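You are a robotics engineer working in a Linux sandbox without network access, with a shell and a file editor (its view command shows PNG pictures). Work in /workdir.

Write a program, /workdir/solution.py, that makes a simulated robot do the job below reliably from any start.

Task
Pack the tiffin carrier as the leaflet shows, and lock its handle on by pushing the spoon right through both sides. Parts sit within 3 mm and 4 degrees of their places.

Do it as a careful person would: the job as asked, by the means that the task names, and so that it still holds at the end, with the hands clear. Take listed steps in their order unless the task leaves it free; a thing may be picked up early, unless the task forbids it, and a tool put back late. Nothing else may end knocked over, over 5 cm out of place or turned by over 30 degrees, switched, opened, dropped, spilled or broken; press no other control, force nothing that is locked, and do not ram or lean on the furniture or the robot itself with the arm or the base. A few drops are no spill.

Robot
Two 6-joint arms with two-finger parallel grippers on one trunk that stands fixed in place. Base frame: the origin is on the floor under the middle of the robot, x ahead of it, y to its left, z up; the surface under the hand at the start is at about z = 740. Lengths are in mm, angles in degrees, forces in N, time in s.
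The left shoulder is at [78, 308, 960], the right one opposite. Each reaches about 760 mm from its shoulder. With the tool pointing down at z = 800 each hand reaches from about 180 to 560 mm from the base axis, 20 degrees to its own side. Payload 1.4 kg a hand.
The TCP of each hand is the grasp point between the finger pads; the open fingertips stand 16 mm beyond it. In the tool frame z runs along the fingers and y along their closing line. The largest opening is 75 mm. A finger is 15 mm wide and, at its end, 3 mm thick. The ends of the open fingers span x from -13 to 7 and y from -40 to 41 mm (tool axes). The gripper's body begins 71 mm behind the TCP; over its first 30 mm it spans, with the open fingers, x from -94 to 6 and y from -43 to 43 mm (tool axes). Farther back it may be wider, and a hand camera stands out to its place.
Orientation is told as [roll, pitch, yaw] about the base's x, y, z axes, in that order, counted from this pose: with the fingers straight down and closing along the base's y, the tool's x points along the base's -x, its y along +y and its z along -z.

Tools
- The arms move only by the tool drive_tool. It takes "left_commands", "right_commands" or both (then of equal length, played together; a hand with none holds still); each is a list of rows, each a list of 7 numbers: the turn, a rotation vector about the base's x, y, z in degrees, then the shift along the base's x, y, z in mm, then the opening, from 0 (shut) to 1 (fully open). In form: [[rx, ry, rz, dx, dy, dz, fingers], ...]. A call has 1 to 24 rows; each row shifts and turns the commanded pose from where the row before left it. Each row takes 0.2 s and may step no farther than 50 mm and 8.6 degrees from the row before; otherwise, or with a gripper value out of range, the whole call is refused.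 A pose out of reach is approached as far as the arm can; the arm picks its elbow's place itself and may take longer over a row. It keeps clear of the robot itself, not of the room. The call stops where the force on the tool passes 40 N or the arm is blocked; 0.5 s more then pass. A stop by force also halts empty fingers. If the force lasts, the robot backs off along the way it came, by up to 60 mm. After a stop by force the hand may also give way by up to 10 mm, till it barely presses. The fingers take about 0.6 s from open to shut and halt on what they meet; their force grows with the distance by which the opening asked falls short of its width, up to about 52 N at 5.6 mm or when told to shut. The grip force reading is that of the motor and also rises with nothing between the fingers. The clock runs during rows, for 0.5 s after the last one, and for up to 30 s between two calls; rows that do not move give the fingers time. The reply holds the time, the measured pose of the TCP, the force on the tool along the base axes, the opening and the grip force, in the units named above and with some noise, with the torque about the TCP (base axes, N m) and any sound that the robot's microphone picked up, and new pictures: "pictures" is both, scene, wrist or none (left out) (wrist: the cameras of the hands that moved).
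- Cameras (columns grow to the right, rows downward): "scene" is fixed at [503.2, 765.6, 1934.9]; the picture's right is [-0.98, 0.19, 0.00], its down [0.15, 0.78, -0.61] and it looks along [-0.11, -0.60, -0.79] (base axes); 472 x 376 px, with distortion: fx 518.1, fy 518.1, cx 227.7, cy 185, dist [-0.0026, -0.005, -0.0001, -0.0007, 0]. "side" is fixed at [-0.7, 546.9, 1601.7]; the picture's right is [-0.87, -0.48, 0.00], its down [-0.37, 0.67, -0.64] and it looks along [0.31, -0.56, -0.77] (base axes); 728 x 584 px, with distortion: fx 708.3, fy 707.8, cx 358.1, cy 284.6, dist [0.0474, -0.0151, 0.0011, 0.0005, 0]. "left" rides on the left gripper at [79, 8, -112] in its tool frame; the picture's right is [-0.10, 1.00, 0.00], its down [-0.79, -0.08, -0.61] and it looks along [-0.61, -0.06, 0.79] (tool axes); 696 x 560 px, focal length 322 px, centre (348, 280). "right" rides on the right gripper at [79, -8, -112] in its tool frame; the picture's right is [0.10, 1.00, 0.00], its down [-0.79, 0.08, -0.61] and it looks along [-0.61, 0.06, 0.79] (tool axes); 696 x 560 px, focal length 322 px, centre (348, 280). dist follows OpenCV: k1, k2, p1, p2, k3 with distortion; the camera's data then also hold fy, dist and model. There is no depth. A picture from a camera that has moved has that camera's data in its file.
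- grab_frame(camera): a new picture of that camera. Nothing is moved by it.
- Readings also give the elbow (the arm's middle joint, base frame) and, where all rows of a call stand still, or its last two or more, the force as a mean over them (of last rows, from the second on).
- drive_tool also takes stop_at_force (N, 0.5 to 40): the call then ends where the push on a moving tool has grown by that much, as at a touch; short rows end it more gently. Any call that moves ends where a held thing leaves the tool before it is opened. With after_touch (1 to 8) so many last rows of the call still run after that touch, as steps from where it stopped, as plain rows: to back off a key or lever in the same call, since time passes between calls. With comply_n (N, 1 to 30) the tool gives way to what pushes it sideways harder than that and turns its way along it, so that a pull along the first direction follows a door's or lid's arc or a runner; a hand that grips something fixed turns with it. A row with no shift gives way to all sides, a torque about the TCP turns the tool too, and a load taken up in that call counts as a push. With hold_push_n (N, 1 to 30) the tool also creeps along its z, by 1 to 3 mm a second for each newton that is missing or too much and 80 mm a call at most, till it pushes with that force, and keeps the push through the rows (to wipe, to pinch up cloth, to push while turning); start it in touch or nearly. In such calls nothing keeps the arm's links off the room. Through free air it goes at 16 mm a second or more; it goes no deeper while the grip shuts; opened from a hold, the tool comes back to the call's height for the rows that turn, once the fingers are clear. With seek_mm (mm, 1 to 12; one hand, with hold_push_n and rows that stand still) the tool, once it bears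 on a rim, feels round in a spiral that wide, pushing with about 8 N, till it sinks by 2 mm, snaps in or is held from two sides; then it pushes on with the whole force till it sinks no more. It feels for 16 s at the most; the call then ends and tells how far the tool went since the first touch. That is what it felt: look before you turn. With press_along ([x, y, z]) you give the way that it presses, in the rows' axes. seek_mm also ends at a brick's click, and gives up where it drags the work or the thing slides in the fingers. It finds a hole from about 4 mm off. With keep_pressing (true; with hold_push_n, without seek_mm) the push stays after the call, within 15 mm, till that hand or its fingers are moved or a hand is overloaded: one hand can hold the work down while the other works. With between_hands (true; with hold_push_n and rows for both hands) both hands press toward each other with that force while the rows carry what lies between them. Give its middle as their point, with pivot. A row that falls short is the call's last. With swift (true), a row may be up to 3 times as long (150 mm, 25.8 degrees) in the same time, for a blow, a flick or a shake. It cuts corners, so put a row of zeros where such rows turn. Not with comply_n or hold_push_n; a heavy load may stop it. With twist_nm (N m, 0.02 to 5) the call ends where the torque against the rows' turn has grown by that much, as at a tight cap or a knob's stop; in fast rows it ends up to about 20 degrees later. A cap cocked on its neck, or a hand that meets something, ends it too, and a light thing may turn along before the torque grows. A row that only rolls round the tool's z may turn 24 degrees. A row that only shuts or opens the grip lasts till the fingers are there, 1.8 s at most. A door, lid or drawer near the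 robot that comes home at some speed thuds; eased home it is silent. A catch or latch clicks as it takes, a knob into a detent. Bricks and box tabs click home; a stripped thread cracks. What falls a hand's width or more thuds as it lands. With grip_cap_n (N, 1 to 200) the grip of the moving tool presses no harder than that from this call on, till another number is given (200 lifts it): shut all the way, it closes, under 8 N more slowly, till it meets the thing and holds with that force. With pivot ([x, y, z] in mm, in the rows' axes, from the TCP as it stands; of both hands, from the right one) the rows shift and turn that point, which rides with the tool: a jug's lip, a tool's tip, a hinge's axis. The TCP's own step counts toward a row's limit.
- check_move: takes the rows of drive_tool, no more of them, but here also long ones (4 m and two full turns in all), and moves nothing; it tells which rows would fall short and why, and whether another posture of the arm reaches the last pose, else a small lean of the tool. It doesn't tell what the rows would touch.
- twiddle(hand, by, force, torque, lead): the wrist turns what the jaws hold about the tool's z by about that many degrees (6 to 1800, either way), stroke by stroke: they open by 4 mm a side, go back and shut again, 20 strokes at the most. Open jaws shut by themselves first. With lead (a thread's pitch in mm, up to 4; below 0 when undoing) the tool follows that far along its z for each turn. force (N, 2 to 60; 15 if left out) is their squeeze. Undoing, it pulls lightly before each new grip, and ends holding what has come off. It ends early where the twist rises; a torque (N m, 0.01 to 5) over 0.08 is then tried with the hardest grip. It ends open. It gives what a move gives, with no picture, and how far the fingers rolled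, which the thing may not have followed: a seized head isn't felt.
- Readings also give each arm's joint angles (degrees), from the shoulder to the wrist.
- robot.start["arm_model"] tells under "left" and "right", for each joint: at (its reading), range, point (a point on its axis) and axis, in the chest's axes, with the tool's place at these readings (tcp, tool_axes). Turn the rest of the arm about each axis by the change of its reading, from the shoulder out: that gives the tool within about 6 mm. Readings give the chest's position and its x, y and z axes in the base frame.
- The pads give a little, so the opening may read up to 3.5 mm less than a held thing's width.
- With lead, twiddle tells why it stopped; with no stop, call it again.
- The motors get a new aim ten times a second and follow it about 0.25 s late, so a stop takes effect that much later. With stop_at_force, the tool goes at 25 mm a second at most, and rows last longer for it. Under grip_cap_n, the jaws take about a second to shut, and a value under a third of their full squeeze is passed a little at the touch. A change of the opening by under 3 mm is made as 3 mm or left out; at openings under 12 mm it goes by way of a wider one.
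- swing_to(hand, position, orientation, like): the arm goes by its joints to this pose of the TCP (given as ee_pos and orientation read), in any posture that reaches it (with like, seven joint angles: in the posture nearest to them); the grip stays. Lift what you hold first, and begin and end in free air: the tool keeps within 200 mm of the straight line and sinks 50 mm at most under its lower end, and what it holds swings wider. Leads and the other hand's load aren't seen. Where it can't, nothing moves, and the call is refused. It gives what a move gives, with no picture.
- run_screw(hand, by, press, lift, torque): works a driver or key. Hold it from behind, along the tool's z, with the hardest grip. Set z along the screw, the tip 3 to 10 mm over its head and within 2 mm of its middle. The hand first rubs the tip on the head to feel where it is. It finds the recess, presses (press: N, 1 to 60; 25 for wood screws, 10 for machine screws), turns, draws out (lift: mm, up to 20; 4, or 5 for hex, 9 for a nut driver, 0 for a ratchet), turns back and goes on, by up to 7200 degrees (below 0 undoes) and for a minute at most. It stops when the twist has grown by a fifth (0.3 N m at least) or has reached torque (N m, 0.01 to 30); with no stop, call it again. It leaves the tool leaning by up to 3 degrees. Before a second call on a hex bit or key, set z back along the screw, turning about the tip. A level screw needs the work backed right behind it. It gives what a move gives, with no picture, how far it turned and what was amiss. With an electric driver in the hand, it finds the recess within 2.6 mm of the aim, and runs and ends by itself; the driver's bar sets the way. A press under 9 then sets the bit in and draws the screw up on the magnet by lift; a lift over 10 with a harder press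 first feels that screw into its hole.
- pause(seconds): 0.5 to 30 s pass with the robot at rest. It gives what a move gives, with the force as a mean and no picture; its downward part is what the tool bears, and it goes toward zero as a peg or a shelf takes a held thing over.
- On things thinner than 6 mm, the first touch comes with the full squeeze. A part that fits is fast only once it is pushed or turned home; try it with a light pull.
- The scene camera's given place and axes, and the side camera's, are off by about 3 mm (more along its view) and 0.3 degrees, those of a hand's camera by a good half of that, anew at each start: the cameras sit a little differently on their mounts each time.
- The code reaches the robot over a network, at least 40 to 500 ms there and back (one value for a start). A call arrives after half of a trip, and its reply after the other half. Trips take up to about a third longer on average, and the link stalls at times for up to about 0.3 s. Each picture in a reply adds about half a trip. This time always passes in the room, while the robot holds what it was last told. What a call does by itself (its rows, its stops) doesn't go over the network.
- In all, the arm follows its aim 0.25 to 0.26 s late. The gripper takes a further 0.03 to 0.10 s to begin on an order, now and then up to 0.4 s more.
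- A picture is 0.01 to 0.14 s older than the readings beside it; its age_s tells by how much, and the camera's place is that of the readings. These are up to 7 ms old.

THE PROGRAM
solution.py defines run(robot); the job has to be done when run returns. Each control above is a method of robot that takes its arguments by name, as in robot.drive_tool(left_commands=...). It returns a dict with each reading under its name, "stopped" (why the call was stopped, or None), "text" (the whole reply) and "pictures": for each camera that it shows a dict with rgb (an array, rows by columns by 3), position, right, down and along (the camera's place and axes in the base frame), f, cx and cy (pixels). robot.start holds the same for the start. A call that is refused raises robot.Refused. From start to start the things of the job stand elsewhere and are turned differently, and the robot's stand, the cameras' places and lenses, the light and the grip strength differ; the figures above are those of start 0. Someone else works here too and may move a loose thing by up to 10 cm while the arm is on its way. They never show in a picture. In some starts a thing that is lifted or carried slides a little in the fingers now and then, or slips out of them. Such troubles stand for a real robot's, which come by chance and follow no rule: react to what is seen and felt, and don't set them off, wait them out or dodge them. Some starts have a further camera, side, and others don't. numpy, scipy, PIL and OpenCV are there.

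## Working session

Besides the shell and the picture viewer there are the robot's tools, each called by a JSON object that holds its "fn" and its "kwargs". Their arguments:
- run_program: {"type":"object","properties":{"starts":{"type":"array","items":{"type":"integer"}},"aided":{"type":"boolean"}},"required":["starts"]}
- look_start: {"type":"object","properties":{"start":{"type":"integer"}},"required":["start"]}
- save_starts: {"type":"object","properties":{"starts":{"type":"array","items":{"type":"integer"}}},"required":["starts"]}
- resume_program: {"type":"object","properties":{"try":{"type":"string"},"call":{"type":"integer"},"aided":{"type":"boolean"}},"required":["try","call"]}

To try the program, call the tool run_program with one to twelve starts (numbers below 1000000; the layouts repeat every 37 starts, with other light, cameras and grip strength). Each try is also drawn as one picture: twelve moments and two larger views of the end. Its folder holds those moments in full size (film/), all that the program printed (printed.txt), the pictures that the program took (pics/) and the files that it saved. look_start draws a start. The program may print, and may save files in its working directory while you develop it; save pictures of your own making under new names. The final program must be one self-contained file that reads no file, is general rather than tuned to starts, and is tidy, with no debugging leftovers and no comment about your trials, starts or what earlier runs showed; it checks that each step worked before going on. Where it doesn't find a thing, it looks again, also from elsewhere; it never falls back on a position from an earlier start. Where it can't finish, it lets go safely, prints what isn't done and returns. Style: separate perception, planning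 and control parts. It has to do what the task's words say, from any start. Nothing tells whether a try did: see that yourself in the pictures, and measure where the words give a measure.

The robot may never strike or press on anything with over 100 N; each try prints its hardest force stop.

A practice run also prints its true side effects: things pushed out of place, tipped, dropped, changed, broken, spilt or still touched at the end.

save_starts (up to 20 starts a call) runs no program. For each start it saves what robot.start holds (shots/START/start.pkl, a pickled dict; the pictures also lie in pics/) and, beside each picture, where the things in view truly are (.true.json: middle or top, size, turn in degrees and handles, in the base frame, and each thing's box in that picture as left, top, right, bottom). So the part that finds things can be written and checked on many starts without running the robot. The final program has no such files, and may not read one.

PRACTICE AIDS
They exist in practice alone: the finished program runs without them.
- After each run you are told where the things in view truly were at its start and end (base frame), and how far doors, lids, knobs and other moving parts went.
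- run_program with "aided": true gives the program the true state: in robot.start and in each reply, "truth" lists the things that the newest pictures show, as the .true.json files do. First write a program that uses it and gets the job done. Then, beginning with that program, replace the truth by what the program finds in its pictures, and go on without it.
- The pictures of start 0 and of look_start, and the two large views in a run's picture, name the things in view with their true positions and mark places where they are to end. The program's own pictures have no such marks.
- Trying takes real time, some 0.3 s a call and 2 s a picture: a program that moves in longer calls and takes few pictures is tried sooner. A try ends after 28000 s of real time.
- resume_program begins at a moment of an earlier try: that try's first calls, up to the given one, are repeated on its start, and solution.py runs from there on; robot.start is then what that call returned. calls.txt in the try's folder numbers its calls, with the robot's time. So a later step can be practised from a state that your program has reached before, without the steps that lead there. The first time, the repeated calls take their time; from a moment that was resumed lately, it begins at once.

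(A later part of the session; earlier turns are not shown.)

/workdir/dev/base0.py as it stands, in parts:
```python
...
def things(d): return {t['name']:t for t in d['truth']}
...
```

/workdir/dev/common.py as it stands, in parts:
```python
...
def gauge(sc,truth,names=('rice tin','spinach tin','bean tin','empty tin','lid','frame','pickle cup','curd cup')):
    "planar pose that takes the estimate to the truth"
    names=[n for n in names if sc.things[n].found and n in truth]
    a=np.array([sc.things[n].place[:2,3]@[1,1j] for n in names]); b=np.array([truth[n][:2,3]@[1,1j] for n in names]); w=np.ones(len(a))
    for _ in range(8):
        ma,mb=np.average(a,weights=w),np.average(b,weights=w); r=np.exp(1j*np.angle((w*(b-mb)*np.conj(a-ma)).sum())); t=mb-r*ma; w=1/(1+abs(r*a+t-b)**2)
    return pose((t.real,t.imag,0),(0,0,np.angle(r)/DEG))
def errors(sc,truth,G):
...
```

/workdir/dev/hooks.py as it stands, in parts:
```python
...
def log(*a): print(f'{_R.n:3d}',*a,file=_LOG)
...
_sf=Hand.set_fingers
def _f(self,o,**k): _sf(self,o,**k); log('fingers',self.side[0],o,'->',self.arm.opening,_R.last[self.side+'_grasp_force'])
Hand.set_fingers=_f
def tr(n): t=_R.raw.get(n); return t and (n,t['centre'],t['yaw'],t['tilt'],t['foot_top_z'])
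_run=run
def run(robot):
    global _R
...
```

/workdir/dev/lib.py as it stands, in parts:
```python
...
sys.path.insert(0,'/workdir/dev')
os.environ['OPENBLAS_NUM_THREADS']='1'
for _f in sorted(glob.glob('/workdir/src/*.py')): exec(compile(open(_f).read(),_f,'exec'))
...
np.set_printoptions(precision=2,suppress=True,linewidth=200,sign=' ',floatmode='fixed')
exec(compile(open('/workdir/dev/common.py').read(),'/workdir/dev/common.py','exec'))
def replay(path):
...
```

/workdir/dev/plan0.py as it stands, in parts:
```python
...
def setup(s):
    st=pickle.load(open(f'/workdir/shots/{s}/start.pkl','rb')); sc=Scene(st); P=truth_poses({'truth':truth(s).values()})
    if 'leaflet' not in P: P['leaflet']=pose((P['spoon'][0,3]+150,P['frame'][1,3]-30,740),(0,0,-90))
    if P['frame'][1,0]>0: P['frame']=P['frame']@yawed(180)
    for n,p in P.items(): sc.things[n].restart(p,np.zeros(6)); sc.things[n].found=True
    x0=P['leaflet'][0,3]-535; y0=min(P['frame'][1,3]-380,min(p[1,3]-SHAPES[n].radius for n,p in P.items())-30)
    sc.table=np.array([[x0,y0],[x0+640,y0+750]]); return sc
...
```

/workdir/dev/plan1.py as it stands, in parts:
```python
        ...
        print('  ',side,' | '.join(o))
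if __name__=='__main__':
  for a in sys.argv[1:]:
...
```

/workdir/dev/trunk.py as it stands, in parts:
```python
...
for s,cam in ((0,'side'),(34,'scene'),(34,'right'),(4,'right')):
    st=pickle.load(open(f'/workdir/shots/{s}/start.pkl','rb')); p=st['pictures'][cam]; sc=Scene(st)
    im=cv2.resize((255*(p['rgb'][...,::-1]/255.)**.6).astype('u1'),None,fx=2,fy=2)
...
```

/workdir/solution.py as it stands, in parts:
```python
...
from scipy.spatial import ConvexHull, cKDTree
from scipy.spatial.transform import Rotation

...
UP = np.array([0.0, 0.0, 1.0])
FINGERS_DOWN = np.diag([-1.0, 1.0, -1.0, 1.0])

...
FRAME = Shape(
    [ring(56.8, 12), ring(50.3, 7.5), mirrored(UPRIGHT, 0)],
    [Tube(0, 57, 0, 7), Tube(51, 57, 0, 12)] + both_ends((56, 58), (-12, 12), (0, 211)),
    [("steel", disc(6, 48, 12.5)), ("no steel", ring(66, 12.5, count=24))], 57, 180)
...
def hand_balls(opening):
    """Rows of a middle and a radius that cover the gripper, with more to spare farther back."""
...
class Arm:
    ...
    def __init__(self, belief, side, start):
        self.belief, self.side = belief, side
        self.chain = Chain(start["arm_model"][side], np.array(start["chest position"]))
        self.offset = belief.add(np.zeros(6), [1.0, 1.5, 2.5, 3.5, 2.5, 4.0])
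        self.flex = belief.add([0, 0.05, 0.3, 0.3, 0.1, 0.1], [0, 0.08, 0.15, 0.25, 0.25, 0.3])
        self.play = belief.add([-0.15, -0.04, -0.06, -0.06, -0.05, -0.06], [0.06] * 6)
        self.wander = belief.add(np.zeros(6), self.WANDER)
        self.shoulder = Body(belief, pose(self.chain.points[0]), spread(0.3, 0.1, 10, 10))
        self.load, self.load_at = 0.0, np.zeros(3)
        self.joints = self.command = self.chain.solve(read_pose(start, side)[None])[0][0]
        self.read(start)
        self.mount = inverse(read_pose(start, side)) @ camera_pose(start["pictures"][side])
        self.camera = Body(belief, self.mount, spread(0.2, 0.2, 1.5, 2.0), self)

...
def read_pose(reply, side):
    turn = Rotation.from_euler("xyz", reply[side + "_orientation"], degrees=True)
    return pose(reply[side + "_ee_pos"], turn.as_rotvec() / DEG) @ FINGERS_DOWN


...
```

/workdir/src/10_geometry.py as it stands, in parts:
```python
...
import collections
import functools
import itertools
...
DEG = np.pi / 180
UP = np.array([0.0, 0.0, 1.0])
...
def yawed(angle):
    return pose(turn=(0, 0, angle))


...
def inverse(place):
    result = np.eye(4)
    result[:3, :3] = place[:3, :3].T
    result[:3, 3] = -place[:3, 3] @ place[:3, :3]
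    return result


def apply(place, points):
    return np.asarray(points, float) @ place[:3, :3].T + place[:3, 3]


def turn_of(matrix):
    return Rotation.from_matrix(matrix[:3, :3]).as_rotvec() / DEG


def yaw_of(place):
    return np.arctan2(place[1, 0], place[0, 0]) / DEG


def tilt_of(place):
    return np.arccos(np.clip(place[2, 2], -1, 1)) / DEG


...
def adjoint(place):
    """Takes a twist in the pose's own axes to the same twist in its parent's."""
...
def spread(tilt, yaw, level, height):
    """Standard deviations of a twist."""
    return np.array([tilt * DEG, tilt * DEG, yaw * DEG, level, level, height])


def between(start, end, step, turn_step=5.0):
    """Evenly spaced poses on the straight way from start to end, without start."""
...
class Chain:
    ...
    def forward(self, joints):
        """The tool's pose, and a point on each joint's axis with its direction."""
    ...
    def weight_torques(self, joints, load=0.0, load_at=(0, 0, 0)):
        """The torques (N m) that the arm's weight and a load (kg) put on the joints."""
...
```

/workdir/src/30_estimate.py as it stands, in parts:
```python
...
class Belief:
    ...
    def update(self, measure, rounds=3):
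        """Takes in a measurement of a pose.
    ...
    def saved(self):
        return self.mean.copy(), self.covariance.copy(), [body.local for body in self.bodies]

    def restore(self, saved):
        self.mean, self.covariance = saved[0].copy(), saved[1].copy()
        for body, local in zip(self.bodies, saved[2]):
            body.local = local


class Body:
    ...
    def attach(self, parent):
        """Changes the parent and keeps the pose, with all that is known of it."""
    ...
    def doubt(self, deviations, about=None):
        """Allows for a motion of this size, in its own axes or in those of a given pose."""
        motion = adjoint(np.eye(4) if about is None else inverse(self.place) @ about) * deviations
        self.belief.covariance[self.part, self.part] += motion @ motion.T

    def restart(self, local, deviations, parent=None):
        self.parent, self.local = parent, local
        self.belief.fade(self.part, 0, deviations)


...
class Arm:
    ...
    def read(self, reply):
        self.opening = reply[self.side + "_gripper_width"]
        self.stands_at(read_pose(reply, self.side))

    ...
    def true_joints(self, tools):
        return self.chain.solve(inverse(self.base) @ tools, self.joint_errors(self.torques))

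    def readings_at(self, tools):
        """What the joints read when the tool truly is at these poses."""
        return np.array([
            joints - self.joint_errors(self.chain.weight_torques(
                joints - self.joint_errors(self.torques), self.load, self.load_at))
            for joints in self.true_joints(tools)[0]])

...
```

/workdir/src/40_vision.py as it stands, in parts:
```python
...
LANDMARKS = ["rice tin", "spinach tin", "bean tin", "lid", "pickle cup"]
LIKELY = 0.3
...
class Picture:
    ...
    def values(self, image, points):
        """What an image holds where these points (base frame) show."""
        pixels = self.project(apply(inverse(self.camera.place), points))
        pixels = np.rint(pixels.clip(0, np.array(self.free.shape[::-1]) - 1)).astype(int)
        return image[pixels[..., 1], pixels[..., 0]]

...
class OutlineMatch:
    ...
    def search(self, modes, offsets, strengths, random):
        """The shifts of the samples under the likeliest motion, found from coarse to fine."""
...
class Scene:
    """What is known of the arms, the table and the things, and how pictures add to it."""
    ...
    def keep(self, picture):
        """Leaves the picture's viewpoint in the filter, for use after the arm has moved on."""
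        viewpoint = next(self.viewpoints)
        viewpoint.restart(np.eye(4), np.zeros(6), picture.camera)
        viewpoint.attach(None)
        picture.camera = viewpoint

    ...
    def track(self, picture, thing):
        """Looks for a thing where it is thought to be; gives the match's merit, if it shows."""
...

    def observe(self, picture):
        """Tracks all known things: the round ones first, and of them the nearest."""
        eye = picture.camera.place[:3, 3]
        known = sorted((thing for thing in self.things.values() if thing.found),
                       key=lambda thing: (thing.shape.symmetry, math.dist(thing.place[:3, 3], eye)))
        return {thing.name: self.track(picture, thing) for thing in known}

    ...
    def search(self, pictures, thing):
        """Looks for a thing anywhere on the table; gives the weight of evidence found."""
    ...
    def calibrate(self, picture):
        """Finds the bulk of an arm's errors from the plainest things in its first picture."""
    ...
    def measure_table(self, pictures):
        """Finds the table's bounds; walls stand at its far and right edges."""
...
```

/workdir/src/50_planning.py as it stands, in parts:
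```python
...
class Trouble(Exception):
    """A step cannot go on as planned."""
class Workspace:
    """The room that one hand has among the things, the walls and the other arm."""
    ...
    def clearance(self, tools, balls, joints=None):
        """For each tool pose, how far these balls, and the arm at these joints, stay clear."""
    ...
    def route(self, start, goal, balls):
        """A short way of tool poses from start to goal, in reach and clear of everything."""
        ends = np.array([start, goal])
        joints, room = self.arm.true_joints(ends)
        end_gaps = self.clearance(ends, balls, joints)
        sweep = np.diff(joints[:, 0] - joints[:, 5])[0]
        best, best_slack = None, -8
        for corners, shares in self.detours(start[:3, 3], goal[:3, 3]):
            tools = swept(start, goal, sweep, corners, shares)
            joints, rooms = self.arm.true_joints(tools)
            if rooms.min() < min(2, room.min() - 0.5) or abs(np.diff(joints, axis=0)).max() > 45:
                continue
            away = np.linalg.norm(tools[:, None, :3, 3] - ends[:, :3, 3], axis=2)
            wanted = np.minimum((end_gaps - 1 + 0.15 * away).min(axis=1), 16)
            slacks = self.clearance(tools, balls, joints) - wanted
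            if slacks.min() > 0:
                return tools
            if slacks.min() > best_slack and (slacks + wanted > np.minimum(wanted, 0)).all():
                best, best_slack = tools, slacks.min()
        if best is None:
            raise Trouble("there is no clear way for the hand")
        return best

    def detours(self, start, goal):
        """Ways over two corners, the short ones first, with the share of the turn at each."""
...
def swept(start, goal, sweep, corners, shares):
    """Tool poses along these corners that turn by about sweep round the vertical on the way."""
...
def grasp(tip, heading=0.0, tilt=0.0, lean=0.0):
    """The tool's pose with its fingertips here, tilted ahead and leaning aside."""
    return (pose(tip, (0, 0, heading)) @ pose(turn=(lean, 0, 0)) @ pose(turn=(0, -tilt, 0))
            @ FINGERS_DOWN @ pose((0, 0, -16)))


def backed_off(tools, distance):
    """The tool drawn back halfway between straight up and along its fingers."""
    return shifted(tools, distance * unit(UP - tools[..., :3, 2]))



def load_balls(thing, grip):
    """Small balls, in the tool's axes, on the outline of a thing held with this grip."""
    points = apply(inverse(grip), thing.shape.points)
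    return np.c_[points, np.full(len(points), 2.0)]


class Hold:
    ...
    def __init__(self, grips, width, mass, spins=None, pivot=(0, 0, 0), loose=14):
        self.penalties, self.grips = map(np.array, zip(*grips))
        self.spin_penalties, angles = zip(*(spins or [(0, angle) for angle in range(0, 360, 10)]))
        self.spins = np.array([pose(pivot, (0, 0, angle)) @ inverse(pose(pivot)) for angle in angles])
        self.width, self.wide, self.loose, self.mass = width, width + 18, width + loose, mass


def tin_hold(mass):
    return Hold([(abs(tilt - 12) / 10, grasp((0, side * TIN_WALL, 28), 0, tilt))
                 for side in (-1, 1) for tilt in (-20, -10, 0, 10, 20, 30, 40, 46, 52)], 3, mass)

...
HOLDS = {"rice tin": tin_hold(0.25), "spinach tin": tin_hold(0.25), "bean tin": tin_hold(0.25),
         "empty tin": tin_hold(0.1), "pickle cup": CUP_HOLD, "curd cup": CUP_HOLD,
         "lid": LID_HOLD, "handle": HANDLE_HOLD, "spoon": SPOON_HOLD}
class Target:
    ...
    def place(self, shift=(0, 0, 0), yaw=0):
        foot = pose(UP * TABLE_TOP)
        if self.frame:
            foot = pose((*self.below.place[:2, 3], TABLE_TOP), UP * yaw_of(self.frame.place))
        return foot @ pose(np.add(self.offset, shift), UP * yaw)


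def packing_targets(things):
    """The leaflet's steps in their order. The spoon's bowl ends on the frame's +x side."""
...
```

```bash
cd /workdir && cat > src/60_hand.py <<'E'


# =============================================================================
# Control: one hand
# =============================================================================


class Hand:
    """Brings one soft arm to true poses, against the friction in its joints."""

    COMPLIANCE = np.array([0.72, 0.72, 0.72, 5.7, 5.7, 5.7])
    FRICTION = np.array([0.28, 0.4, 0.35, 0.55, 0.5, 0.4])
    RATTLE = np.outer(np.r_[np.linspace(1.8, 1, 10) * np.resize([1, -1], 10), 0], [1, 1, -1, 1, 1, 1])
    FULL_OPENING = 75.0

    def __init__(self, robot, scene, side):
        self.robot, self.scene, self.side, self.arm = robot, scene, side, scene.arms[side]
        self.opening = robot.start[side + "_gripper_width"]
        self.bias = np.array([0, 0.1, 0.15, -0.1, 0, 0])

    def sag(self, joints):
        """How far the joints would rest from their commands if they had no friction."""
        arm, torques = self.arm, self.arm.chain.weight_torques
        return self.bias + self.COMPLIANCE * (torques(joints, arm.load, arm.load_at) - torques(joints))

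    def friction(self, joints):
        torques = self.arm.chain.weight_torques(joints, self.arm.load, self.arm.load_at)
        return self.FRICTION + 0.05 * abs(torques)

    def drive(self, commands, **options):
        """Plays a list of joint commands."""
        rows, last = [], self.arm.chain.forward(self.arm.command)[0]
        for before, command in zip([self.arm.command, *commands], commands):
            for joints in np.linspace(before, command, 2 + int(abs(command - before).max() / 8))[1:]:
                for tool in between(last, self.arm.chain.forward(joints)[0], 48, 8.4):
                    rows.append([*turn_of(tool @ inverse(last)), *(tool - last)[:3, 3],
                                 min(self.opening / self.FULL_OPENING, 1)])
                    last = tool
        self.arm.command = commands[-1]
        for part in np.array_split(rows, math.ceil(len(rows) / 24)):
            reply = self.robot.drive_tool(**{self.side + "_commands": part.tolist()}, **options)
            self.arm.read(reply)
            if reply["stopped"] or "out of reach" in reply["text"]:
                self.arm.command = self.arm.joints - self.sag(self.arm.joints)
                raise Trouble(f"the {self.side} arm stopped short")

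    def follow(self, tools):
        """Moves through true poses, each joint's command leading by what its friction takes."""
        path = self.arm.readings_at(tools)
        ways = np.tanh(np.diff(path, axis=0, prepend=[self.arm.joints]) / 0.03)
        commands = [joints - self.sag(joints) + way * self.friction(joints)
                    for joints, way in zip(path, ways)]
        self.drive(commands + commands[-1:])

    def slide(self, goal, step=12.0):
        self.follow(between(self.arm.place, goal, step, 3.0))

    def travel(self, goal):
        """Moves along a route that is clear of everything."""
        balls = [load_balls(thing, inverse(thing.local)) for thing in self.scene.things.values()
                 if thing.holder == self.side]
        balls.append(hand_balls(round(max(self.opening, self.arm.opening))))
        self.follow(Workspace(self.scene, self.side).route(self.arm.place, goal, np.vstack(balls)))

    def rattle(self, goal):
        """Makes a small move with a fading rattle of the commands, which frees the joints."""
        joints = self.arm.readings_at(goal[None])[0]
        self.drive(joints - self.sag(joints) + self.RATTLE * self.friction(joints))
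        return self.arm.joints - joints

    def ease(self, goal, point=(0, 0, 0), tolerance=1.0):
        """Brings a point (tool axes) exactly to its goal, in free air."""
        for _ in range(4):
            self.bias = self.bias + 0.7 * np.clip(self.rattle(goal), -1, 1)
            if math.dist(apply(goal, point), apply(self.arm.place, point)) < tolerance:
                break

    def set_fingers(self, opening, **options):
        self.opening = opening
        self.drive([self.arm.command] * 2, **options)

    def picture(self):
        data = self.robot.grab_frame(camera=self.side)["pictures"][self.side]
        return self.scene.picture(self.side, data)
E
cat > src/70_job.py <<'E'


# =============================================================================
# Control: the job
# =============================================================================

PARKED = {"left": grasp((270, 330, 985), 0, 5), "right": grasp((260, -300, 985), 0, 5)}
LOOKOUTS = {"right": [((250, -290, 984), 0, 3), ((403, -290, 984), -5, 12), ((332, -127, 984), 55, 15)],
            "left": [((256, 120, 984), -5, 5), ((404, 150, 984), 0, 15), ((342, 66, 984), -60, 15)]}
ATTEMPTS = 10


class Job:
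    def __init__(self, robot):
        self.scene = Scene(robot.start)
        self.things, self.frame = self.scene.things, self.scene.things["frame"]
        self.hands = {side: Hand(robot, self.scene, side) for side in self.scene.arms}
        self.targets = packing_targets(self.things)

    def hand(self, side):
        """That hand, with the other one parked out of its way."""
        for other in self.hands.values():
            if other.side != side and math.dist(other.arm.place[:3, 3], PARKED[other.side][:3, 3]) > 60:
                other.travel(PARKED[other.side])
        return self.hands[side]

    def survey(self):
        scene, pictures = self.scene, []
        self.hands["left"].slide(PARKED["left"], 35)
        for side, lookouts in LOOKOUTS.items():
            hand = self.hands[side]
            for lookout in lookouts:
                hand.follow(between(hand.arm.place, grasp(*lookout), 30, 6))
                picture = hand.picture()
                if lookout is lookouts[0]:
                    scene.calibrate(picture)
                scene.observe(picture)
                for name in LANDMARKS:
                    if not self.things[name].found:
                        scene.search([picture], self.things[name])
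                scene.keep(picture)
                pictures.append(picture)
            hand.follow(between(hand.arm.place, PARKED[side], 30, 6))
        scene.measure_table(pictures)
        for thing in self.things.values():
            if not thing.found:
                scene.search(pictures, thing)
        if self.frame.place[:2, 0] @ (1, 1) > 0:
            self.frame.relabel(yawed(180))

    def look(self, hand, *wanted):
        """Takes a picture, in which these things have to show where they are thought to be."""
        picture = hand.picture()
        merits = self.scene.observe(picture)
        for thing in wanted:
            if (merits.get(thing.name) or 0) < LIKELY:
                if not thing.parent and thing is not self.frame:
                    thing.found = False
                raise Trouble(f"the {thing.name} is not where it was")

    def find(self, thing):
        """Looks for a thing from one lookout after the other, the nearest first."""
        pictures, last = [], thing.place[:3, 3]
        for side in sorted(LOOKOUTS, key=lambda side: math.dist(PARKED[side][:3, 3], last)):
            hand = self.hand(side)
            hand.opening = hand.FULL_OPENING
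            for lookout in LOOKOUTS[side]:
                with contextlib.suppress(Trouble):
                    hand.travel(grasp(*lookout))
                    pictures.append(hand.picture())
                    self.scene.observe(pictures[-1])
                    self.scene.keep(pictures[-1])
                    if self.scene.search(pictures, thing):
                        return
        raise Trouble(f"the {thing.name} is nowhere to be seen")

    def pick(self, thing, plan):
        hand, hold = self.hand(plan.side), HOLDS[thing.name]

        def tool(distance):
            return backed_off(thing.place @ plan.spin @ plan.grip, distance)

        hand.opening = hold.wide
        hand.travel(tool(55))
        self.look(hand, thing)
        try:
            hand.slide(tool(22))
            self.look(hand, thing)
            hand.slide(tool(0), 8)
            self.look(hand, thing)
            hand.ease(tool(0))
            hand.set_fingers(0)
            thing.doubt(spread(0, 2, 1.5, 0), about=hand.arm.place)
            if not hold.fits(hand.arm.opening):
                hand.set_fingers(hold.wide)
                raise Trouble(f"the fingers missed the {thing.name}")
            if thing.shape.symmetry:
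                thing.local = thing.local @ plan.spin
            thing.attach(hand.arm)
            thing.doubt(spread(2.5, 2, 1.5, 1.5), about=hand.arm.place)
            hand.arm.load, hand.arm.load_at = hold.mass, apply(thing.local, UP * 15)
        finally:
            hand.slide(backed_off(hand.arm.place, 45))
        self.look(hand, thing)

    def release(self, hand, thing, parent):
        thing.attach(parent)
        hand.arm.load = 0
        hand.set_fingers(HOLDS[thing.name].loose)
        hand.slide(backed_off(hand.arm.place, 45), 9)
        thing.doubt(spread(2, 2, 2, 2))

    def put(self, thing, plan):
        hand, target = self.hand(plan.side), plan.target

        def tool(shift):
            return target.place(shift, plan.yaw) @ inverse(thing.local)

        def look():
            self.frame.doubt(spread(0, 0.5, 0.5, 0))
            thing.doubt(spread(0.5, 0.5, 0.3, 0.3), about=hand.arm.place)
            self.look(hand, thing)

        hand.travel(tool(plan.way[0]))
        look()
        hand.ease(tool(plan.way[0]), tolerance=2)
        for shift in [*plan.way[1:], UP * 9]:
            hand.slide(tool(shift), 8)
            look()
        hand.ease(tool(UP * 7), thing.local[:3, 3])
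        hand.arm.load = 0
        hand.rattle(tool(UP * -1))
        self.release(hand, thing, target.frame)
        self.look(hand, thing)

    def sits(self, thing):
        error = inverse(self.targets[thing.name].place()) @ thing.place
        return thing.parent is self.frame and np.linalg.norm(error[:3, 3]) < 3.5 and tilt_of(error) < 3

    def pack(self, thing):
        target = self.targets[thing.name]
        for _ in range(ATTEMPTS):
            try:
                if not thing.found:
                    self.find(thing)
                if not thing.holder:
                    self.pick(thing, plan_carry(self.scene, thing, target))
                self.put(thing, plan_carry(self.scene, thing, target))
                if self.sits(thing):
                    return
            except Trouble as trouble:
                print(f"Trying again: {trouble}.")
        raise Trouble(f"the {thing.name} would not go into its place")


def run(robot):
    job = Job(robot)
    job.survey()
    for name in job.targets:
        job.pack(job.things[name])
E
python3 - <<'E'
p='src/10_geometry.py'; s=open(p).read()
s=s.replace("import functools","import contextlib\nimport functools"); open(p,'w').write(s)
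p='src/30_estimate.py'; s=open(p).read()
s=s.replace('''    def restart(self''','''    def relabel(self, axes):
        """Counts the pose from other axes, in which a symmetric thing is the same."""
        change = np.eye(len(self.belief.mean))
        change[self.part, self.part] = adjoint(inverse(axes))
        self.local, self.belief.covariance = self.local @ axes, change @ self.belief.covariance @ change.T

    def restart(self''')
open(p,'w').write(s)
p='src/50_planning.py'; s=open(p).read()
s=s.replace('''width + loose, mass
''','''width + loose, mass

    def fits(self, opening):
        """Whether shut fingers that stand this far apart have the thing between them."""
        return max(self.width - 6, 0.8) < opening < self.width + 8
''')
open(p,'w').write(s)
p='src/40_vision.py'; s=open(p).read()
s=s.replace('''    def observe(self, picture):''','''    def follow(self, picture, thing):
        """Tracks a thing that may also have been pushed, or may have slid in the fingers."""
        start = self.belief.saved()
        merit = self.track(picture, thing)
        if merit is None or merit > 0.75:
            return merit
        unmoved = self.belief.saved()
        self.belief.restore(start)
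        if thing.holder:
            thing.doubt(spread(6, 3, 3, 3), about=thing.parent.place)
        else:
            (thing.parent or thing).doubt(spread(0, 5, 6, 0))
        moved_merit = self.track(picture, thing) or 0
        if moved_merit > max(merit, LIKELY) + 0.15:
            return moved_merit
        self.belief.restore(unmoved)
        return merit

    def observe(self, picture):''')
s=s.replace("{thing.name: self.track(picture, thing) for thing in known}","{thing.name: self.follow(picture, thing) for thing in known}")
open(p,'w').write(s)
p='dev/hooks.py'; s=open(p).read()
s=s.replace("_run=run\n","""_plan=plan_carry
def plan_carry(sc,t,tg):
    t0=time.process_time(); p=_plan(sc,t,tg); z=p.grip[:3,2]
    log('PLAN',t.name,p.side,f'{p.cost:.0f}','direct' if p.target is tg else f'via {p.target.offset}','yaw',p.yaw,'tilt',round(np.arccos(-z[2])/DEG),'way',np.array(p.way[0]),f'cpu {time.process_time()-t0:.1f}'); return p
def rel(job,t):
    "estimated and true pose of a thing's middle relative to the frame (base axes)"
    a,f=_R.raw.get(t.name),_R.raw.get('frame'); s=f'tilt {tilt_of(t.place):.1f}'
    if not(a and f): return f'{t.name} est {t.place[:3,3]-job.frame.place[:3,3]} {s}'
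    c=apply(t.place,(0,0,a['size'][2]/2))-job.frame.place[:3,3]
    return f"{t.name} est {c} {s} true {np.array(a['centre'])-f['centre']+[0,0,106]} tilt {a['tilt']} z {a['foot_top_z']}"+(f" yaw {(yaw_of(t.place)-yaw_of(job.frame.place)+90)%180-90:.1f}/{(a['yaw']-f['yaw']+90)%180-90}" if t.shape.symmetry else '')+f" fr {f['centre'][:2]} {f['yaw']}"+(f" FRAME TILT {f['tilt']}" if f['tilt'] else '')
_look=Job.look
def _lk(self,hand,*w,**k):
    try: return _look(self,hand,*w,**k)
    finally:
        for t in w[:1]: log('   ',rel(self,t))
Job.look=_lk
_print=print
def print(*a): log('PRINT',*a); _print(_R.n,*a)
_pack=Job.pack
def _pk(self,t):
    _pack(self,t); log('DONE',t.name,'t',_R.last['time'])
    for h in self.hands.values(): h.robot=None
    dump(self,f'state{_R.n}.pkl')
    for h in self.hands.values(): h.robot=_R
Job.pack=_pk
_run=run
""")
open(p,'w').write(s)
p='dev/common.py'; s=open(p).read()
s+='''def dump(job,path):
    import pickle
    sc=job.scene
    pickle.dump(dict(b=sc.belief.saved(),table=sc.table,th={n:(t.found,t.holder or (t.parent and 'frame')) for n,t in sc.things.items()},
      arms={s:{k:getattr(a,k) for k in ('load','load_at','joints','command','opening','mount','torques','pull')} for s,a in sc.arms.items()},
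      hands={s:dict(bias=h.bias,opening=h.opening) for s,h in job.hands.items()},
      start={k:({c:{x:y for x,y in p.items() if x!='rgb'} for c,p in v.items()} if k=='pictures' else v) for k,v in _R.start.items()}),open(path,'wb'))
def resumed(robot):
    import pickle,base64,zlib
    d=pickle.loads(zlib.decompress(base64.b64decode(STATE))); robot.start=d['start']; robot.calls[0]=('start',{},d['start']); robot.last={**d['start'],**robot.last}; job=Job(robot); sc=job.scene
    sc.belief.restore(d['b']); sc.table=d['table']
    for n,(f,p) in d['th'].items(): sc.things[n].found=f; sc.things[n].parent=sc.arms.get(p) or sc.things.get(p)
    for s in sc.arms: vars(sc.arms[s]).update(d['arms'][s]); vars(job.hands[s]).update(d['hands'][s])
    return job
'''
open(p,'w').write(s)
E
cat > dev/build.py <<'E'
import sys,glob,base64,zlib
# build.py            -> final program;  build.py dev [extra.py] [state.pkl] -> with hooks
s=''.join(open(f).read() for f in sorted(glob.glob('/workdir/src/*.py'))).rstrip()+'\n'
if len(sys.argv)>1:
    for f in ['common.py']+sys.argv[2:]+['hooks.py']:
        s+='\n'+(f"STATE={base64.b64encode(zlib.compress(open(f,'rb').read()))!r}" if f.endswith('.pkl') else open('/workdir/dev/'+f).read())
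open('/workdir/solution.py','w').write(s); compile(s,'solution.py','exec')
E
cat > dev/x2.py <<'E'
ATTEMPTS=3
def run(robot):
    job=Job(robot); job.survey(); log(errors(job.scene,_R.truth,gauge(job.scene,_R.truth)),job.scene.table.ravel())
    for name in list(job.targets)[:7]: job.pack(job.things[name])
E
python3 dev/build.py dev x2.py
```

```text
(no output)
```

{"fn": "run_program", "kwargs": {"starts": [21,4,30], "aided": true}}

```text
start 21: the program crashed; ended at 3 s after 1 calls; force stops 0; side effects: none; picture: runs/012_start21/film.png
truly, at the start (base frame, mm): tiffin frame middle [438.0, -68.0, 846.0], turned -85.0 degrees; rice tin middle [343.0, 180.0, 762.0], turned -118.0 degrees; spinach tin middle [299.0, -205.0, 762.0], turned 179.0 degrees; bean tin middle [520.0, 89.0, 762.0], turned 105.0 degrees; empty tin middle [443.0, -308.0, 762.0], turned 15.0 degrees; curd cup middle [317.0, -305.0, 753.0], turned -2.0 degrees; pickle cup middle [266.0, -379.0, 753.0], turned 92.0 degrees; tiffin lid middle [277.0, -15.0, 753.0], turned 50.0 degrees; tiffin handle middle [536.0, 217.0, 774.0], turned 19.0 degrees; locking spoon middle [556.0, -127.0, 760.0], turned -90.0 degrees; spoon rest middle [556.0, -114.0, 750.0], turned -90.0 degrees
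truly, at the end (base frame, mm): tiffin frame middle [438.0, -68.0, 846.0], turned -85.0 degrees; rice tin middle [343.0, 180.0, 762.0], turned -118.0 degrees; spinach tin middle [299.0, -205.0, 762.0], turned 179.0 degrees; bean tin middle [520.0, 89.0, 762.0], turned 105.0 degrees; empty tin middle [443.0, -308.0, 762.0], turned 15.0 degrees; curd cup middle [317.0, -305.0, 753.0], turned -2.0 degrees; pickle cup middle [266.0, -379.0, 753.0], turned 92.0 degrees; tiffin lid middle [277.0, -15.0, 753.0], turned 50.0 degrees; tiffin handle middle [536.0, 217.0, 774.0], turned 19.0 degrees; locking spoon middle [556.0, -127.0, 760.0], turned -90.0 degrees; spoon rest middle [556.0, -114.0, 750.0], turned -90.0 degrees
Traceback (most recent call last):
  File "solution.py", line 1655, in run
    try: _run(_R)
         ~~~~^^^^
  File "solution.py", line 1584, in run
    job=Job(robot); job.survey(); log(errors(job.scene,_R.truth,gauge(job.scene,_R.truth)),job.scene.table.ravel())
                    ~~~~~~~~~~^^
  File "solution.py", line 1396, in survey
    self.hands["left"].slide(PARKED["left"], 35)
    ~~~~~~~~~~~~~~~~~~~~~~~~^^^^^^^^^^^^^^^^^^^^
  File "solution.py", line 1619, in g
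    log(name,self.side[0],goal[:3,3].round(),'err',T[:3,3]-goal[:3,3],turn_of(T@inverse(goal)),'F',_R.last[self.side+'_contact_force'],*([f'cpu {time.process_time()-t0:.1f}'] if time.process_time()-t0>1 else []))
    ~~~^^^^^^^^^^^^^^^^^^^^^^^^^^^^^^^^^^^^^^^^^^^^^^^^^^^^^^^^^^^^^^^^^^^^^^^^^^^^^^^^^^^^^^^^^^^^^^^^^^^^^^^^^^^^^^^^^^^^^^^^^^^^^^^^^^^^^^^^^^^^^^^^^^^^^^^^^^^^^^^^^^^^^^^^^^^^^^^^^^^^^^^^^^^^^^^^^^^^^^^^^^^^^
  File "solution.py", line 1592, in log
    def log(*a): print(f'{_R.n:3d}',*a,file=_LOG)
                 ~~~~~^^^^^^^^^^^^^^^^^^^^^^^^^^^
TypeError: print() got an unexpected keyword argument 'file'

During handling of the above exception, another exception occurred:

Traceback (most recent call last):
  File "solution.py", line 1656, in run
    except BaseException: log(traceback.format_exc()); print(traceback.format_exc()[-600:])
                          ~~~^^^^^^^^^^^^^^^^^^^^^^^^
  File "solution.py", line 1592, in log
    def log(*a): print(f'{_R.n:3d}',*a,file=_LOG)
                 ~~~~~^^^^^^^^^^^^^^^^^^^^^^^^^^^
TypeError: print() got an unexpected keyword argument 'file'

During handling of the above exception, another exception occurred:

Traceback (most recent call last):
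  File "solution.py", line 1658, in run
    log('END sim',_R.last['time'],'real',round(time.time()-t0),'cpu',round(time.process_time()))
    ~~~^^^^^^^^^^^^^^^^^^^^^^^^^^^^^^^^^^^^^^^^^^^^^^^^^^^^^^^^^^^^^^^^^^^^^^^^^^^^^^^^^^^^^^^^^
  File "solution.py", line 1592, in log
    def log(*a): print(f'{_R.n:3d}',*a,file=_LOG)
                 ~~~~~^^^^^^^^^^^^^^^^^^^^^^^^^^^
TypeError: print() got an unexpected keyword argument 'file'

start 4: the program crashed; ended at 3 s after 1 calls; force stops 0; side effects: none; picture: runs/012_start4/film.png
truly, at the start (base frame, mm): tiffin frame middle [399.0, -22.0, 846.0], turned -89.0 degrees; rice tin middle [264.0, 231.0, 762.0], turned -70.0 degrees; spinach tin middle [260.0, -108.0, 762.0], turned -85.0 degrees; bean tin middle [505.0, 113.0, 762.0], turned -97.0 degrees; empty tin middle [425.0, -167.0, 762.0], turned -88.0 degrees; curd cup middle [219.0, -277.0, 753.0], turned -73.0 degrees; pickle cup middle [304.0, -203.0, 753.0], turned 91.0 degrees; tiffin lid middle [260.0, 84.0, 753.0], turned -78.0 degrees; tiffin handle middle [448.0, 239.0, 774.0], turned 30.0 degrees; locking spoon middle [544.0, -165.0, 760.0], turned -88.0 degrees; spoon rest middle [544.0, -153.0, 750.0], turned -88.0 degrees; tiffin leaflet middle [679.0, -41.0, 873.0], turned -91.0 degrees
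truly, at the end (base frame, mm): tiffin frame middle [399.0, -22.0, 846.0], turned -89.0 degrees; rice tin middle [264.0, 231.0, 762.0], turned -70.0 degrees; spinach tin middle [260.0, -108.0, 762.0], turned -85.0 degrees; bean tin middle [505.0, 113.0, 762.0], turned -97.0 degrees; empty tin middle [425.0, -167.0, 762.0], turned -88.0 degrees; curd cup middle [219.0, -277.0, 753.0], turned -73.0 degrees; pickle cup middle [304.0, -203.0, 753.0], turned 91.0 degrees; tiffin lid middle [260.0, 84.0, 753.0], turned -78.0 degrees; tiffin handle middle [448.0, 239.0, 774.0], turned 30.0 degrees; locking spoon middle [544.0, -165.0, 760.0], turned -88.0 degrees; spoon rest middle [544.0, -153.0, 750.0], turned -88.0 degrees; tiffin leaflet middle [679.0, -41.0, 873.0], turned -91.0 degrees
Traceback (most recent call last):
  File "solution.py", line 1655, in run
    try: _run(_R)
         ~~~~^^^^
  File "solution.py", line 1584, in run
    job=Job(robot); job.survey(); log(errors(job.scene,_R.truth,gauge(job.scene,_R.truth)),job.scene.table.ravel())
                    ~~~~~~~~~~^^
  File "solution.py", line 1396, in survey
    self.hands["left"].slide(PARKED["left"], 35)
    ~~~~~~~~~~~~~~~~~~~~~~~~^^^^^^^^^^^^^^^^^^^^
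  File "solution.py", line 1619, in g
    log(name,self.side[0],goal[:3,3].round(),'err',T[:3,3]-goal[:3,3],turn_of(T@inverse(goal)),'F',_R.last[self.side+'_contact_force'],*([f'cpu {time.process_time()-t0:.1f}'] if time.process_time()-t0>1 else []))
    ~~~^^^^^^^^^^^^^^^^^^^^^^^^^^^^^^^^^^^^^^^^^^^^^^^^^^^^^^^^^^^^^^^^^^^^^^^^^^^^^^^^^^^^^^^^^^^^^^^^^^^^^^^^^^^^^^^^^^^^^^^^^^^^^^^^^^^^^^^^^^^^^^^^^^^^^^^^^^^^^^^^^^^^^^^^^^^^^^^^^^^^^^^^^^^^^^^^^^^^^^^^^^^^^
  File "solution.py", line 1592, in log
    def log(*a): print(f'{_R.n:3d}',*a,file=_LOG)
                 ~~~~~^^^^^^^^^^^^^^^^^^^^^^^^^^^
TypeError: print() got an unexpected keyword argument 'file'

During handling of the above exception, another exception occurred:

Traceback (most recent call last):
  File "solution.py", line 1656, in run
    except BaseException: log(traceback.format_exc()); print(traceback.format_exc()[-600:])
                          ~~~^^^^^^^^^^^^^^^^^^^^^^^^
  File "solution.py", line 1592, in log
    def log(*a): print(f'{_R.n:3d}',*a,file=_LOG)
                 ~~~~~^^^^^^^^^^^^^^^^^^^^^^^^^^^
TypeError: print() got an unexpected keyword argument 'file'

During handling of the above exception, another exception occurred:

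Traceback (most recent call last):
  File "solution.py", line 1658, in run
    log('END sim',_R.last['time'],'real',round(time.time()-t0),'cpu',round(time.process_time()))
    ~~~^^^^^^^^^^^^^^^^^^^^^^^^^^^^^^^^^^^^^^^^^^^^^^^^^^^^^^^^^^^^^^^^^^^^^^^^^^^^^^^^^^^^^^^^^
  File "solution.py", line 1592, in log
    def log(*a): print(f'{_R.n:3d}',*a,file=_LOG)
                 ~~~~~^^^^^^^^^^^^^^^^^^^^^^^^^^^
TypeError: print() got an unexpected keyword argument 'file'

start 30: the program crashed; ended at 2 s after 1 calls; force stops 0; side effects: none; picture: runs/012_start30/film.png
truly, at the start (base frame, mm): tiffin frame middle [405.0, -101.0, 846.0], turned -88.0 degrees; rice tin middle [279.0, 155.0, 762.0], turned -157.0 degrees; spinach tin middle [240.0, -212.0, 762.0], turned 127.0 degrees; bean tin middle [442.0, 63.0, 762.0], turned -81.0 degrees; empty tin middle [341.0, -426.0, 762.0], turned 167.0 degrees; curd cup middle [397.0, -216.0, 753.0], turned -123.0 degrees; pickle cup middle [223.0, -395.0, 753.0], turned 72.0 degrees; tiffin lid middle [260.0, -18.0, 753.0], turned 103.0 degrees; tiffin handle middle [584.0, 149.0, 774.0], turned 102.0 degrees; locking spoon middle [517.0, -239.0, 760.0], turned -86.0 degrees; spoon rest middle [516.0, -227.0, 750.0], turned -86.0 degrees
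truly, at the end (base frame, mm): tiffin frame middle [405.0, -101.0, 846.0], turned -88.0 degrees; rice tin middle [279.0, 155.0, 762.0], turned -157.0 degrees; spinach tin middle [240.0, -212.0, 762.0], turned 127.0 degrees; bean tin middle [442.0, 63.0, 762.0], turned -81.0 degrees; empty tin middle [341.0, -426.0, 762.0], turned 167.0 degrees; curd cup middle [397.0, -216.0, 753.0], turned -123.0 degrees; pickle cup middle [223.0, -395.0, 753.0], turned 72.0 degrees; tiffin lid middle [260.0, -18.0, 753.0], turned 103.0 degrees; tiffin handle middle [584.0, 149.0, 774.0], turned 102.0 degrees; locking spoon middle [517.0, -239.0, 760.0], turned -86.0 degrees; spoon rest middle [516.0, -227.0, 750.0], turned -86.0 degrees
Traceback (most recent call last):
  File "solution.py", line 1655, in run
    try: _run(_R)
         ~~~~^^^^
  File "solution.py", line 1584, in run
    job=Job(robot); job.survey(); log(errors(job.scene,_R.truth,gauge(job.scene,_R.truth)),job.scene.table.ravel())
                    ~~~~~~~~~~^^
  File "solution.py", line 1396, in survey
    self.hands["left"].slide(PARKED["left"], 35)
    ~~~~~~~~~~~~~~~~~~~~~~~~^^^^^^^^^^^^^^^^^^^^
  File "solution.py", line 1619, in g
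    log(name,self.side[0],goal[:3,3].round(),'err',T[:3,3]-goal[:3,3],turn_of(T@inverse(goal)),'F',_R.last[self.side+'_contact_force'],*([f'cpu {time.process_time()-t0:.1f}'] if time.process_time()-t0>1 else []))
    ~~~^^^^^^^^^^^^^^^^^^^^^^^^^^^^^^^^^^^^^^^^^^^^^^^^^^^^^^^^^^^^^^^^^^^^^^^^^^^^^^^^^^^^^^^^^^^^^^^^^^^^^^^^^^^^^^^^^^^^^^^^^^^^^^^^^^^^^^^^^^^^^^^^^^^^^^^^^^^^^^^^^^^^^^^^^^^^^^^^^^^^^^^^^^^^^^^^^^^^^^^^^^^^^
  File "solution.py", line 1592, in log
    def log(*a): print(f'{_R.n:3d}',*a,file=_LOG)
                 ~~~~~^^^^^^^^^^^^^^^^^^^^^^^^^^^
TypeError: print() got an unexpected keyword argument 'file'

During handling of the above exception, another exception occurred:

Traceback (most recent call last):
  File "solution.py", line 1656, in run
    except BaseException: log(traceback.format_exc()); print(traceback.format_exc()[-600:])
                          ~~~^^^^^^^^^^^^^^^^^^^^^^^^
  File "solution.py", line 1592, in log
    def log(*a): print(f'{_R.n:3d}',*a,file=_LOG)
                 ~~~~~^^^^^^^^^^^^^^^^^^^^^^^^^^^
TypeError: print() got an unexpected keyword argument 'file'

During handling of the above exception, another exception occurred:

Traceback (most recent call last):
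  File "solution.py", line 1658, in run
    log('END sim',_R.last['time'],'real',round(time.time()-t0),'cpu',round(time.process_time()))
    ~~~^^^^^^^^^^^^^^^^^^^^^^^^^^^^^^^^^^^^^^^^^^^^^^^^^^^^^^^^^^^^^^^^^^^^^^^^^^^^^^^^^^^^^^^^^
  File "solution.py", line 1592, in log
    def log(*a): print(f'{_R.n:3d}',*a,file=_LOG)
                 ~~~~~^^^^^^^^^^^^^^^^^^^^^^^^^^^
TypeError: print() got an unexpected keyword argument 'file'
```

```bash
cd /workdir && python3 - <<'E'
p='dev/hooks.py'; s=open(p).read()
s=s.replace("_print=print\n","").replace("def log(*a): print(","_print=print\ndef log(*a): _print(")
s=s.replace("print(traceback.format_exc()[-600:])","_print(traceback.format_exc().strip().split('\\n')[-1][:200])")
open(p,'w').write(s)
E
cat > dev/mock.py <<'E'
"mock.py [layouts]: runs the built solution.py against ideal joints, with sight replaced by the layout's true places"
import sys,os,pickle,time,io,contextlib
os.environ['OPENBLAS_NUM_THREADS']='1'
sys.path.insert(0,'/workdir/dev')
from multiprocessing import Pool
def one(s):
    import plan0
    os.makedirs(f'/tmp/mock/{s}',exist_ok=True); os.chdir(f'/tmp/mock/{s}')
    g={'__name__':'sol'}; exec(compile(open('/workdir/solution.py').read(),'/workdir/solution.py','exec'),g); G=type('G',(),g); np=g['np']
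    ref=plan0.setup(s); st=pickle.load(open(f'/workdir/shots/{s}/start.pkl','rb')); Scene=g['Scene']; box={}
    class R:
        start=st; Refused=type('Refused',(Exception,),{}); T={h:g['read_pose'](st,h) for h in ('left','right')}; t=0; pics=0
        def drive_tool(r,**kw):
            d=dict(stopped=None,text='time: 0')
            for h in r.T:
                rows=kw.get(h+'_commands')
                if not rows: continue
                assert len(rows)<=24
                for x in rows:
                    assert np.linalg.norm(x[:3])<8.6 and np.linalg.norm(x[3:6])<50 and 0<=x[6]<=1
                    T=g['pose'](turn=x[:3])@r.T[h]; T[:3,3]=r.T[h][:3,3]+x[3:6]; r.T[h]=T
                r.t+=.5+.2*len(rows); T=box.pop('to',r.T[h]) if len(rows)<=24 and np.allclose(r.T[h],box.get('cmd',0),atol=.3) else r.T[h]
                d.update({h+'_ee_pos':T[:3,3],h+'_orientation':g['Rotation'].from_matrix((T@g['FINGERS_DOWN'])[:3,:3]).as_euler('xyz',degrees=True),h+'_gripper_width':x[6]*75 or box.get('w',0),h+'_contact_force':[0,0,0],h+'_grasp_force':0,'time':round(r.t)})
            return d
        def grab_frame(r,camera): r.pics+=1; return dict(text='',stopped=None,pictures={camera:st['pictures'][camera]})
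    def search(sc,pics,t,*a,**k):
        if t.name not in box: t.restart(ref.things[t.name].place,np.zeros(6)); box[t.name]=1
        t.found=True; return 1
    Scene.search=search; Scene.calibrate=Scene.keep=lambda *a:None; Scene.follow=Scene.track=lambda *a:1.0
    Scene.measure_table=lambda sc,p:setattr(sc,'table',ref.table)
    Scene.picture=lambda sc,side,data:g['Picture'](sc.arms[side],data,[])
    ra=g['Arm'].readings_at
    def readings_at(a,tools): q=ra(a,tools); box['to']=a.chain.forward(q[-1])[0]; return q
    g['Arm'].readings_at=readings_at
    dr=g['Hand'].drive
    def drive(h,c,**k): box['cmd']=h.arm.chain.forward(c[-1])[0]; box.setdefault('to',h.arm.chain.forward(h.arm.joints)[0]); return dr(h,c,**k)
    g['Hand'].drive=drive
    pk=g['Job'].pick
    def pick(j,t,p): box['w']=g['HOLDS'][t.name].width; return pk(j,t,p)
    g['Job'].pick=pick
    r=R(); o=io.StringIO(); t0=time.time()
    with contextlib.redirect_stdout(o): g['run'](r)
    L=open('log.txt').read().split('\n'); pl=[l.split() for l in L if ' PLAN ' in l]
    pl=[(w[2][:2],w[w.index('left' if 'left' in w else 'right'):]) for w in pl]
    return f"{s} cpu{time.time()-t0:.0f} sim{r.t:.0f} p{r.pics} "+' '.join(f"{n}:{w[0][0]}{w[1]}{'>'*(w[2]=='via')}" for n,w in pl[::2])+' '+o.getvalue().strip().replace('\n','|')[-200:]
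if __name__=='__main__':
    for r in Pool(2,maxtasksperchild=1).imap(one,[int(a) for a in sys.argv[1:]] or range(37)): print(r,flush=True)
E
python3 dev/build.py dev x2.py; python3 dev/mock.py 21 4 30 0
```

```text
21 cpu0 sim21 p6  ZeroDivisionError: Weights sum to zero, can't be normalized
4 cpu0 sim20 p6  ZeroDivisionError: Weights sum to zero, can't be normalized
30 cpu0 sim20 p6  ZeroDivisionError: Weights sum to zero, can't be normalized
0 cpu0 sim20 p6  ZeroDivisionError: Weights sum to zero, can't be normalized
```

```bash
cd /workdir && sed -i 's/^    names=\[n for n in names if sc.things\[n\].found and n in truth\]/&\n    if not names: return np.eye(4)/' dev/common.py && python3 dev/build.py dev x2.py; python3 dev/mock.py 21 4 30 0
```

```text
21 cpu8 sim294 p63 ri:l21 sp:l17 be:l16 em:r15 pi:r46 cu:r28 li:r20 
4 cpu2 sim67 p15 ri:r26 sp:l22 sp:l22 : there is no clear way for the hand.|44 Trying again: there is no clear way for the hand.|44 Trying again: there is no clear way for the hand.|sol.Trouble: the spinach tin would not go into its place
30 cpu8 sim307 p63 ri:r23 sp:r23 be:l17 em:r15 pi:r37 cu:r25 li:r18 
0 cpu7 sim319 p63 ri:l20 sp:l17 be:l16 em:r17 pi:r49 cu:r36 li:r20 
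```

```bash
cd /workdir && cat > dev/x3.py <<'E'
_route=Workspace.route
def _rt(self,start,goal,balls):
    try: return _route(self,start,goal,balls)
    except Trouble:
        ends=np.array([start,goal]); j,r=self.arm.true_joints(ends); log('NOROUTE',self.arm.side,ends[:,:3,3].ravel(),j.ravel(),'room',r,'gaps',self.clearance(ends,balls,j))
        sweep=np.diff(j[:,0]-j[:,5])[0]; o=[]
        for c,sh in self.detours(start[:3,3],goal[:3,3])[::40]:
            T=swept(start,goal,sweep,c,sh); jj,rr=self.arm.true_joints(T); g=self.clearance(T,balls,jj); o.append(f'{rr.min():.0f},{abs(np.diff(jj,axis=0)).max():.0f},{g.min():.0f}@{g.argmin()}/{len(g)}')
        log(round(sweep),*o); raise
Workspace.route=_rt
E
python3 dev/build.py dev x2.py x3.py; python3 dev/mock.py 4 >/dev/null; grep -A1 NOROUTE /tmp/mock/4/log.txt | head -2
```

```text
 44 NOROUTE left [ 269.3  329.3 1001.0  244.0  -50.9  831.9] [ -7.1  -8.3 106.8  76.4  89.3  -7.1  51.8  30.7 103.0  40.7  50.3 -81.2] room [ 11.7  36.8] gaps [ 40.0  13.4]
 44 133 -60,354,-22@30/40 -61,354,13@45/46 -59,354,-20@35/40 -62,354,-16@33/44 -60,354,-21@34/40 -59,354,8@32/40 -61,353,-24@38/42 -62,354,13@47/48 -60,354,13@52/53 -60,354,-22@39/45
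```

```bash
cd /workdir && sed -i 's/sweep = np.diff(joints\[:, 0\] - joints\[:, 5\])/sweep = np.diff(joints[:, 5] - joints[:, 0])/' src/50_planning.py && sed -i 's/j\[:,0\]-j\[:,5\]/j[:,5]-j[:,0]/' dev/x3.py && python3 - <<'E'
p='dev/hooks.py'; s=open(p).read()
s=s.replace("_run=run\n",open('dev/x3.py').read()+"_run=run\n"); open(p,'w').write(s)
E
rm dev/x3.py; python3 dev/build.py dev x2.py; python3 dev/mock.py 4 21
```

```text
4 cpu2 sim20 p6 ri:r26 ri:r26 ain: there is no clear way for the hand.|15 Trying again: there is no clear way for the hand.|15 Trying again: there is no clear way for the hand.|sol.Trouble: the rice tin would not go into its place
21 cpu5 sim185 p42 ri:l21 sp:l17 be:l16 em:r15 pi:r46 pi:r46  there is no clear way for the hand.|126 Trying again: there is no clear way for the hand.|126 Trying again: there is no clear way for the hand.|sol.Trouble: the pickle cup would not go into its place
```

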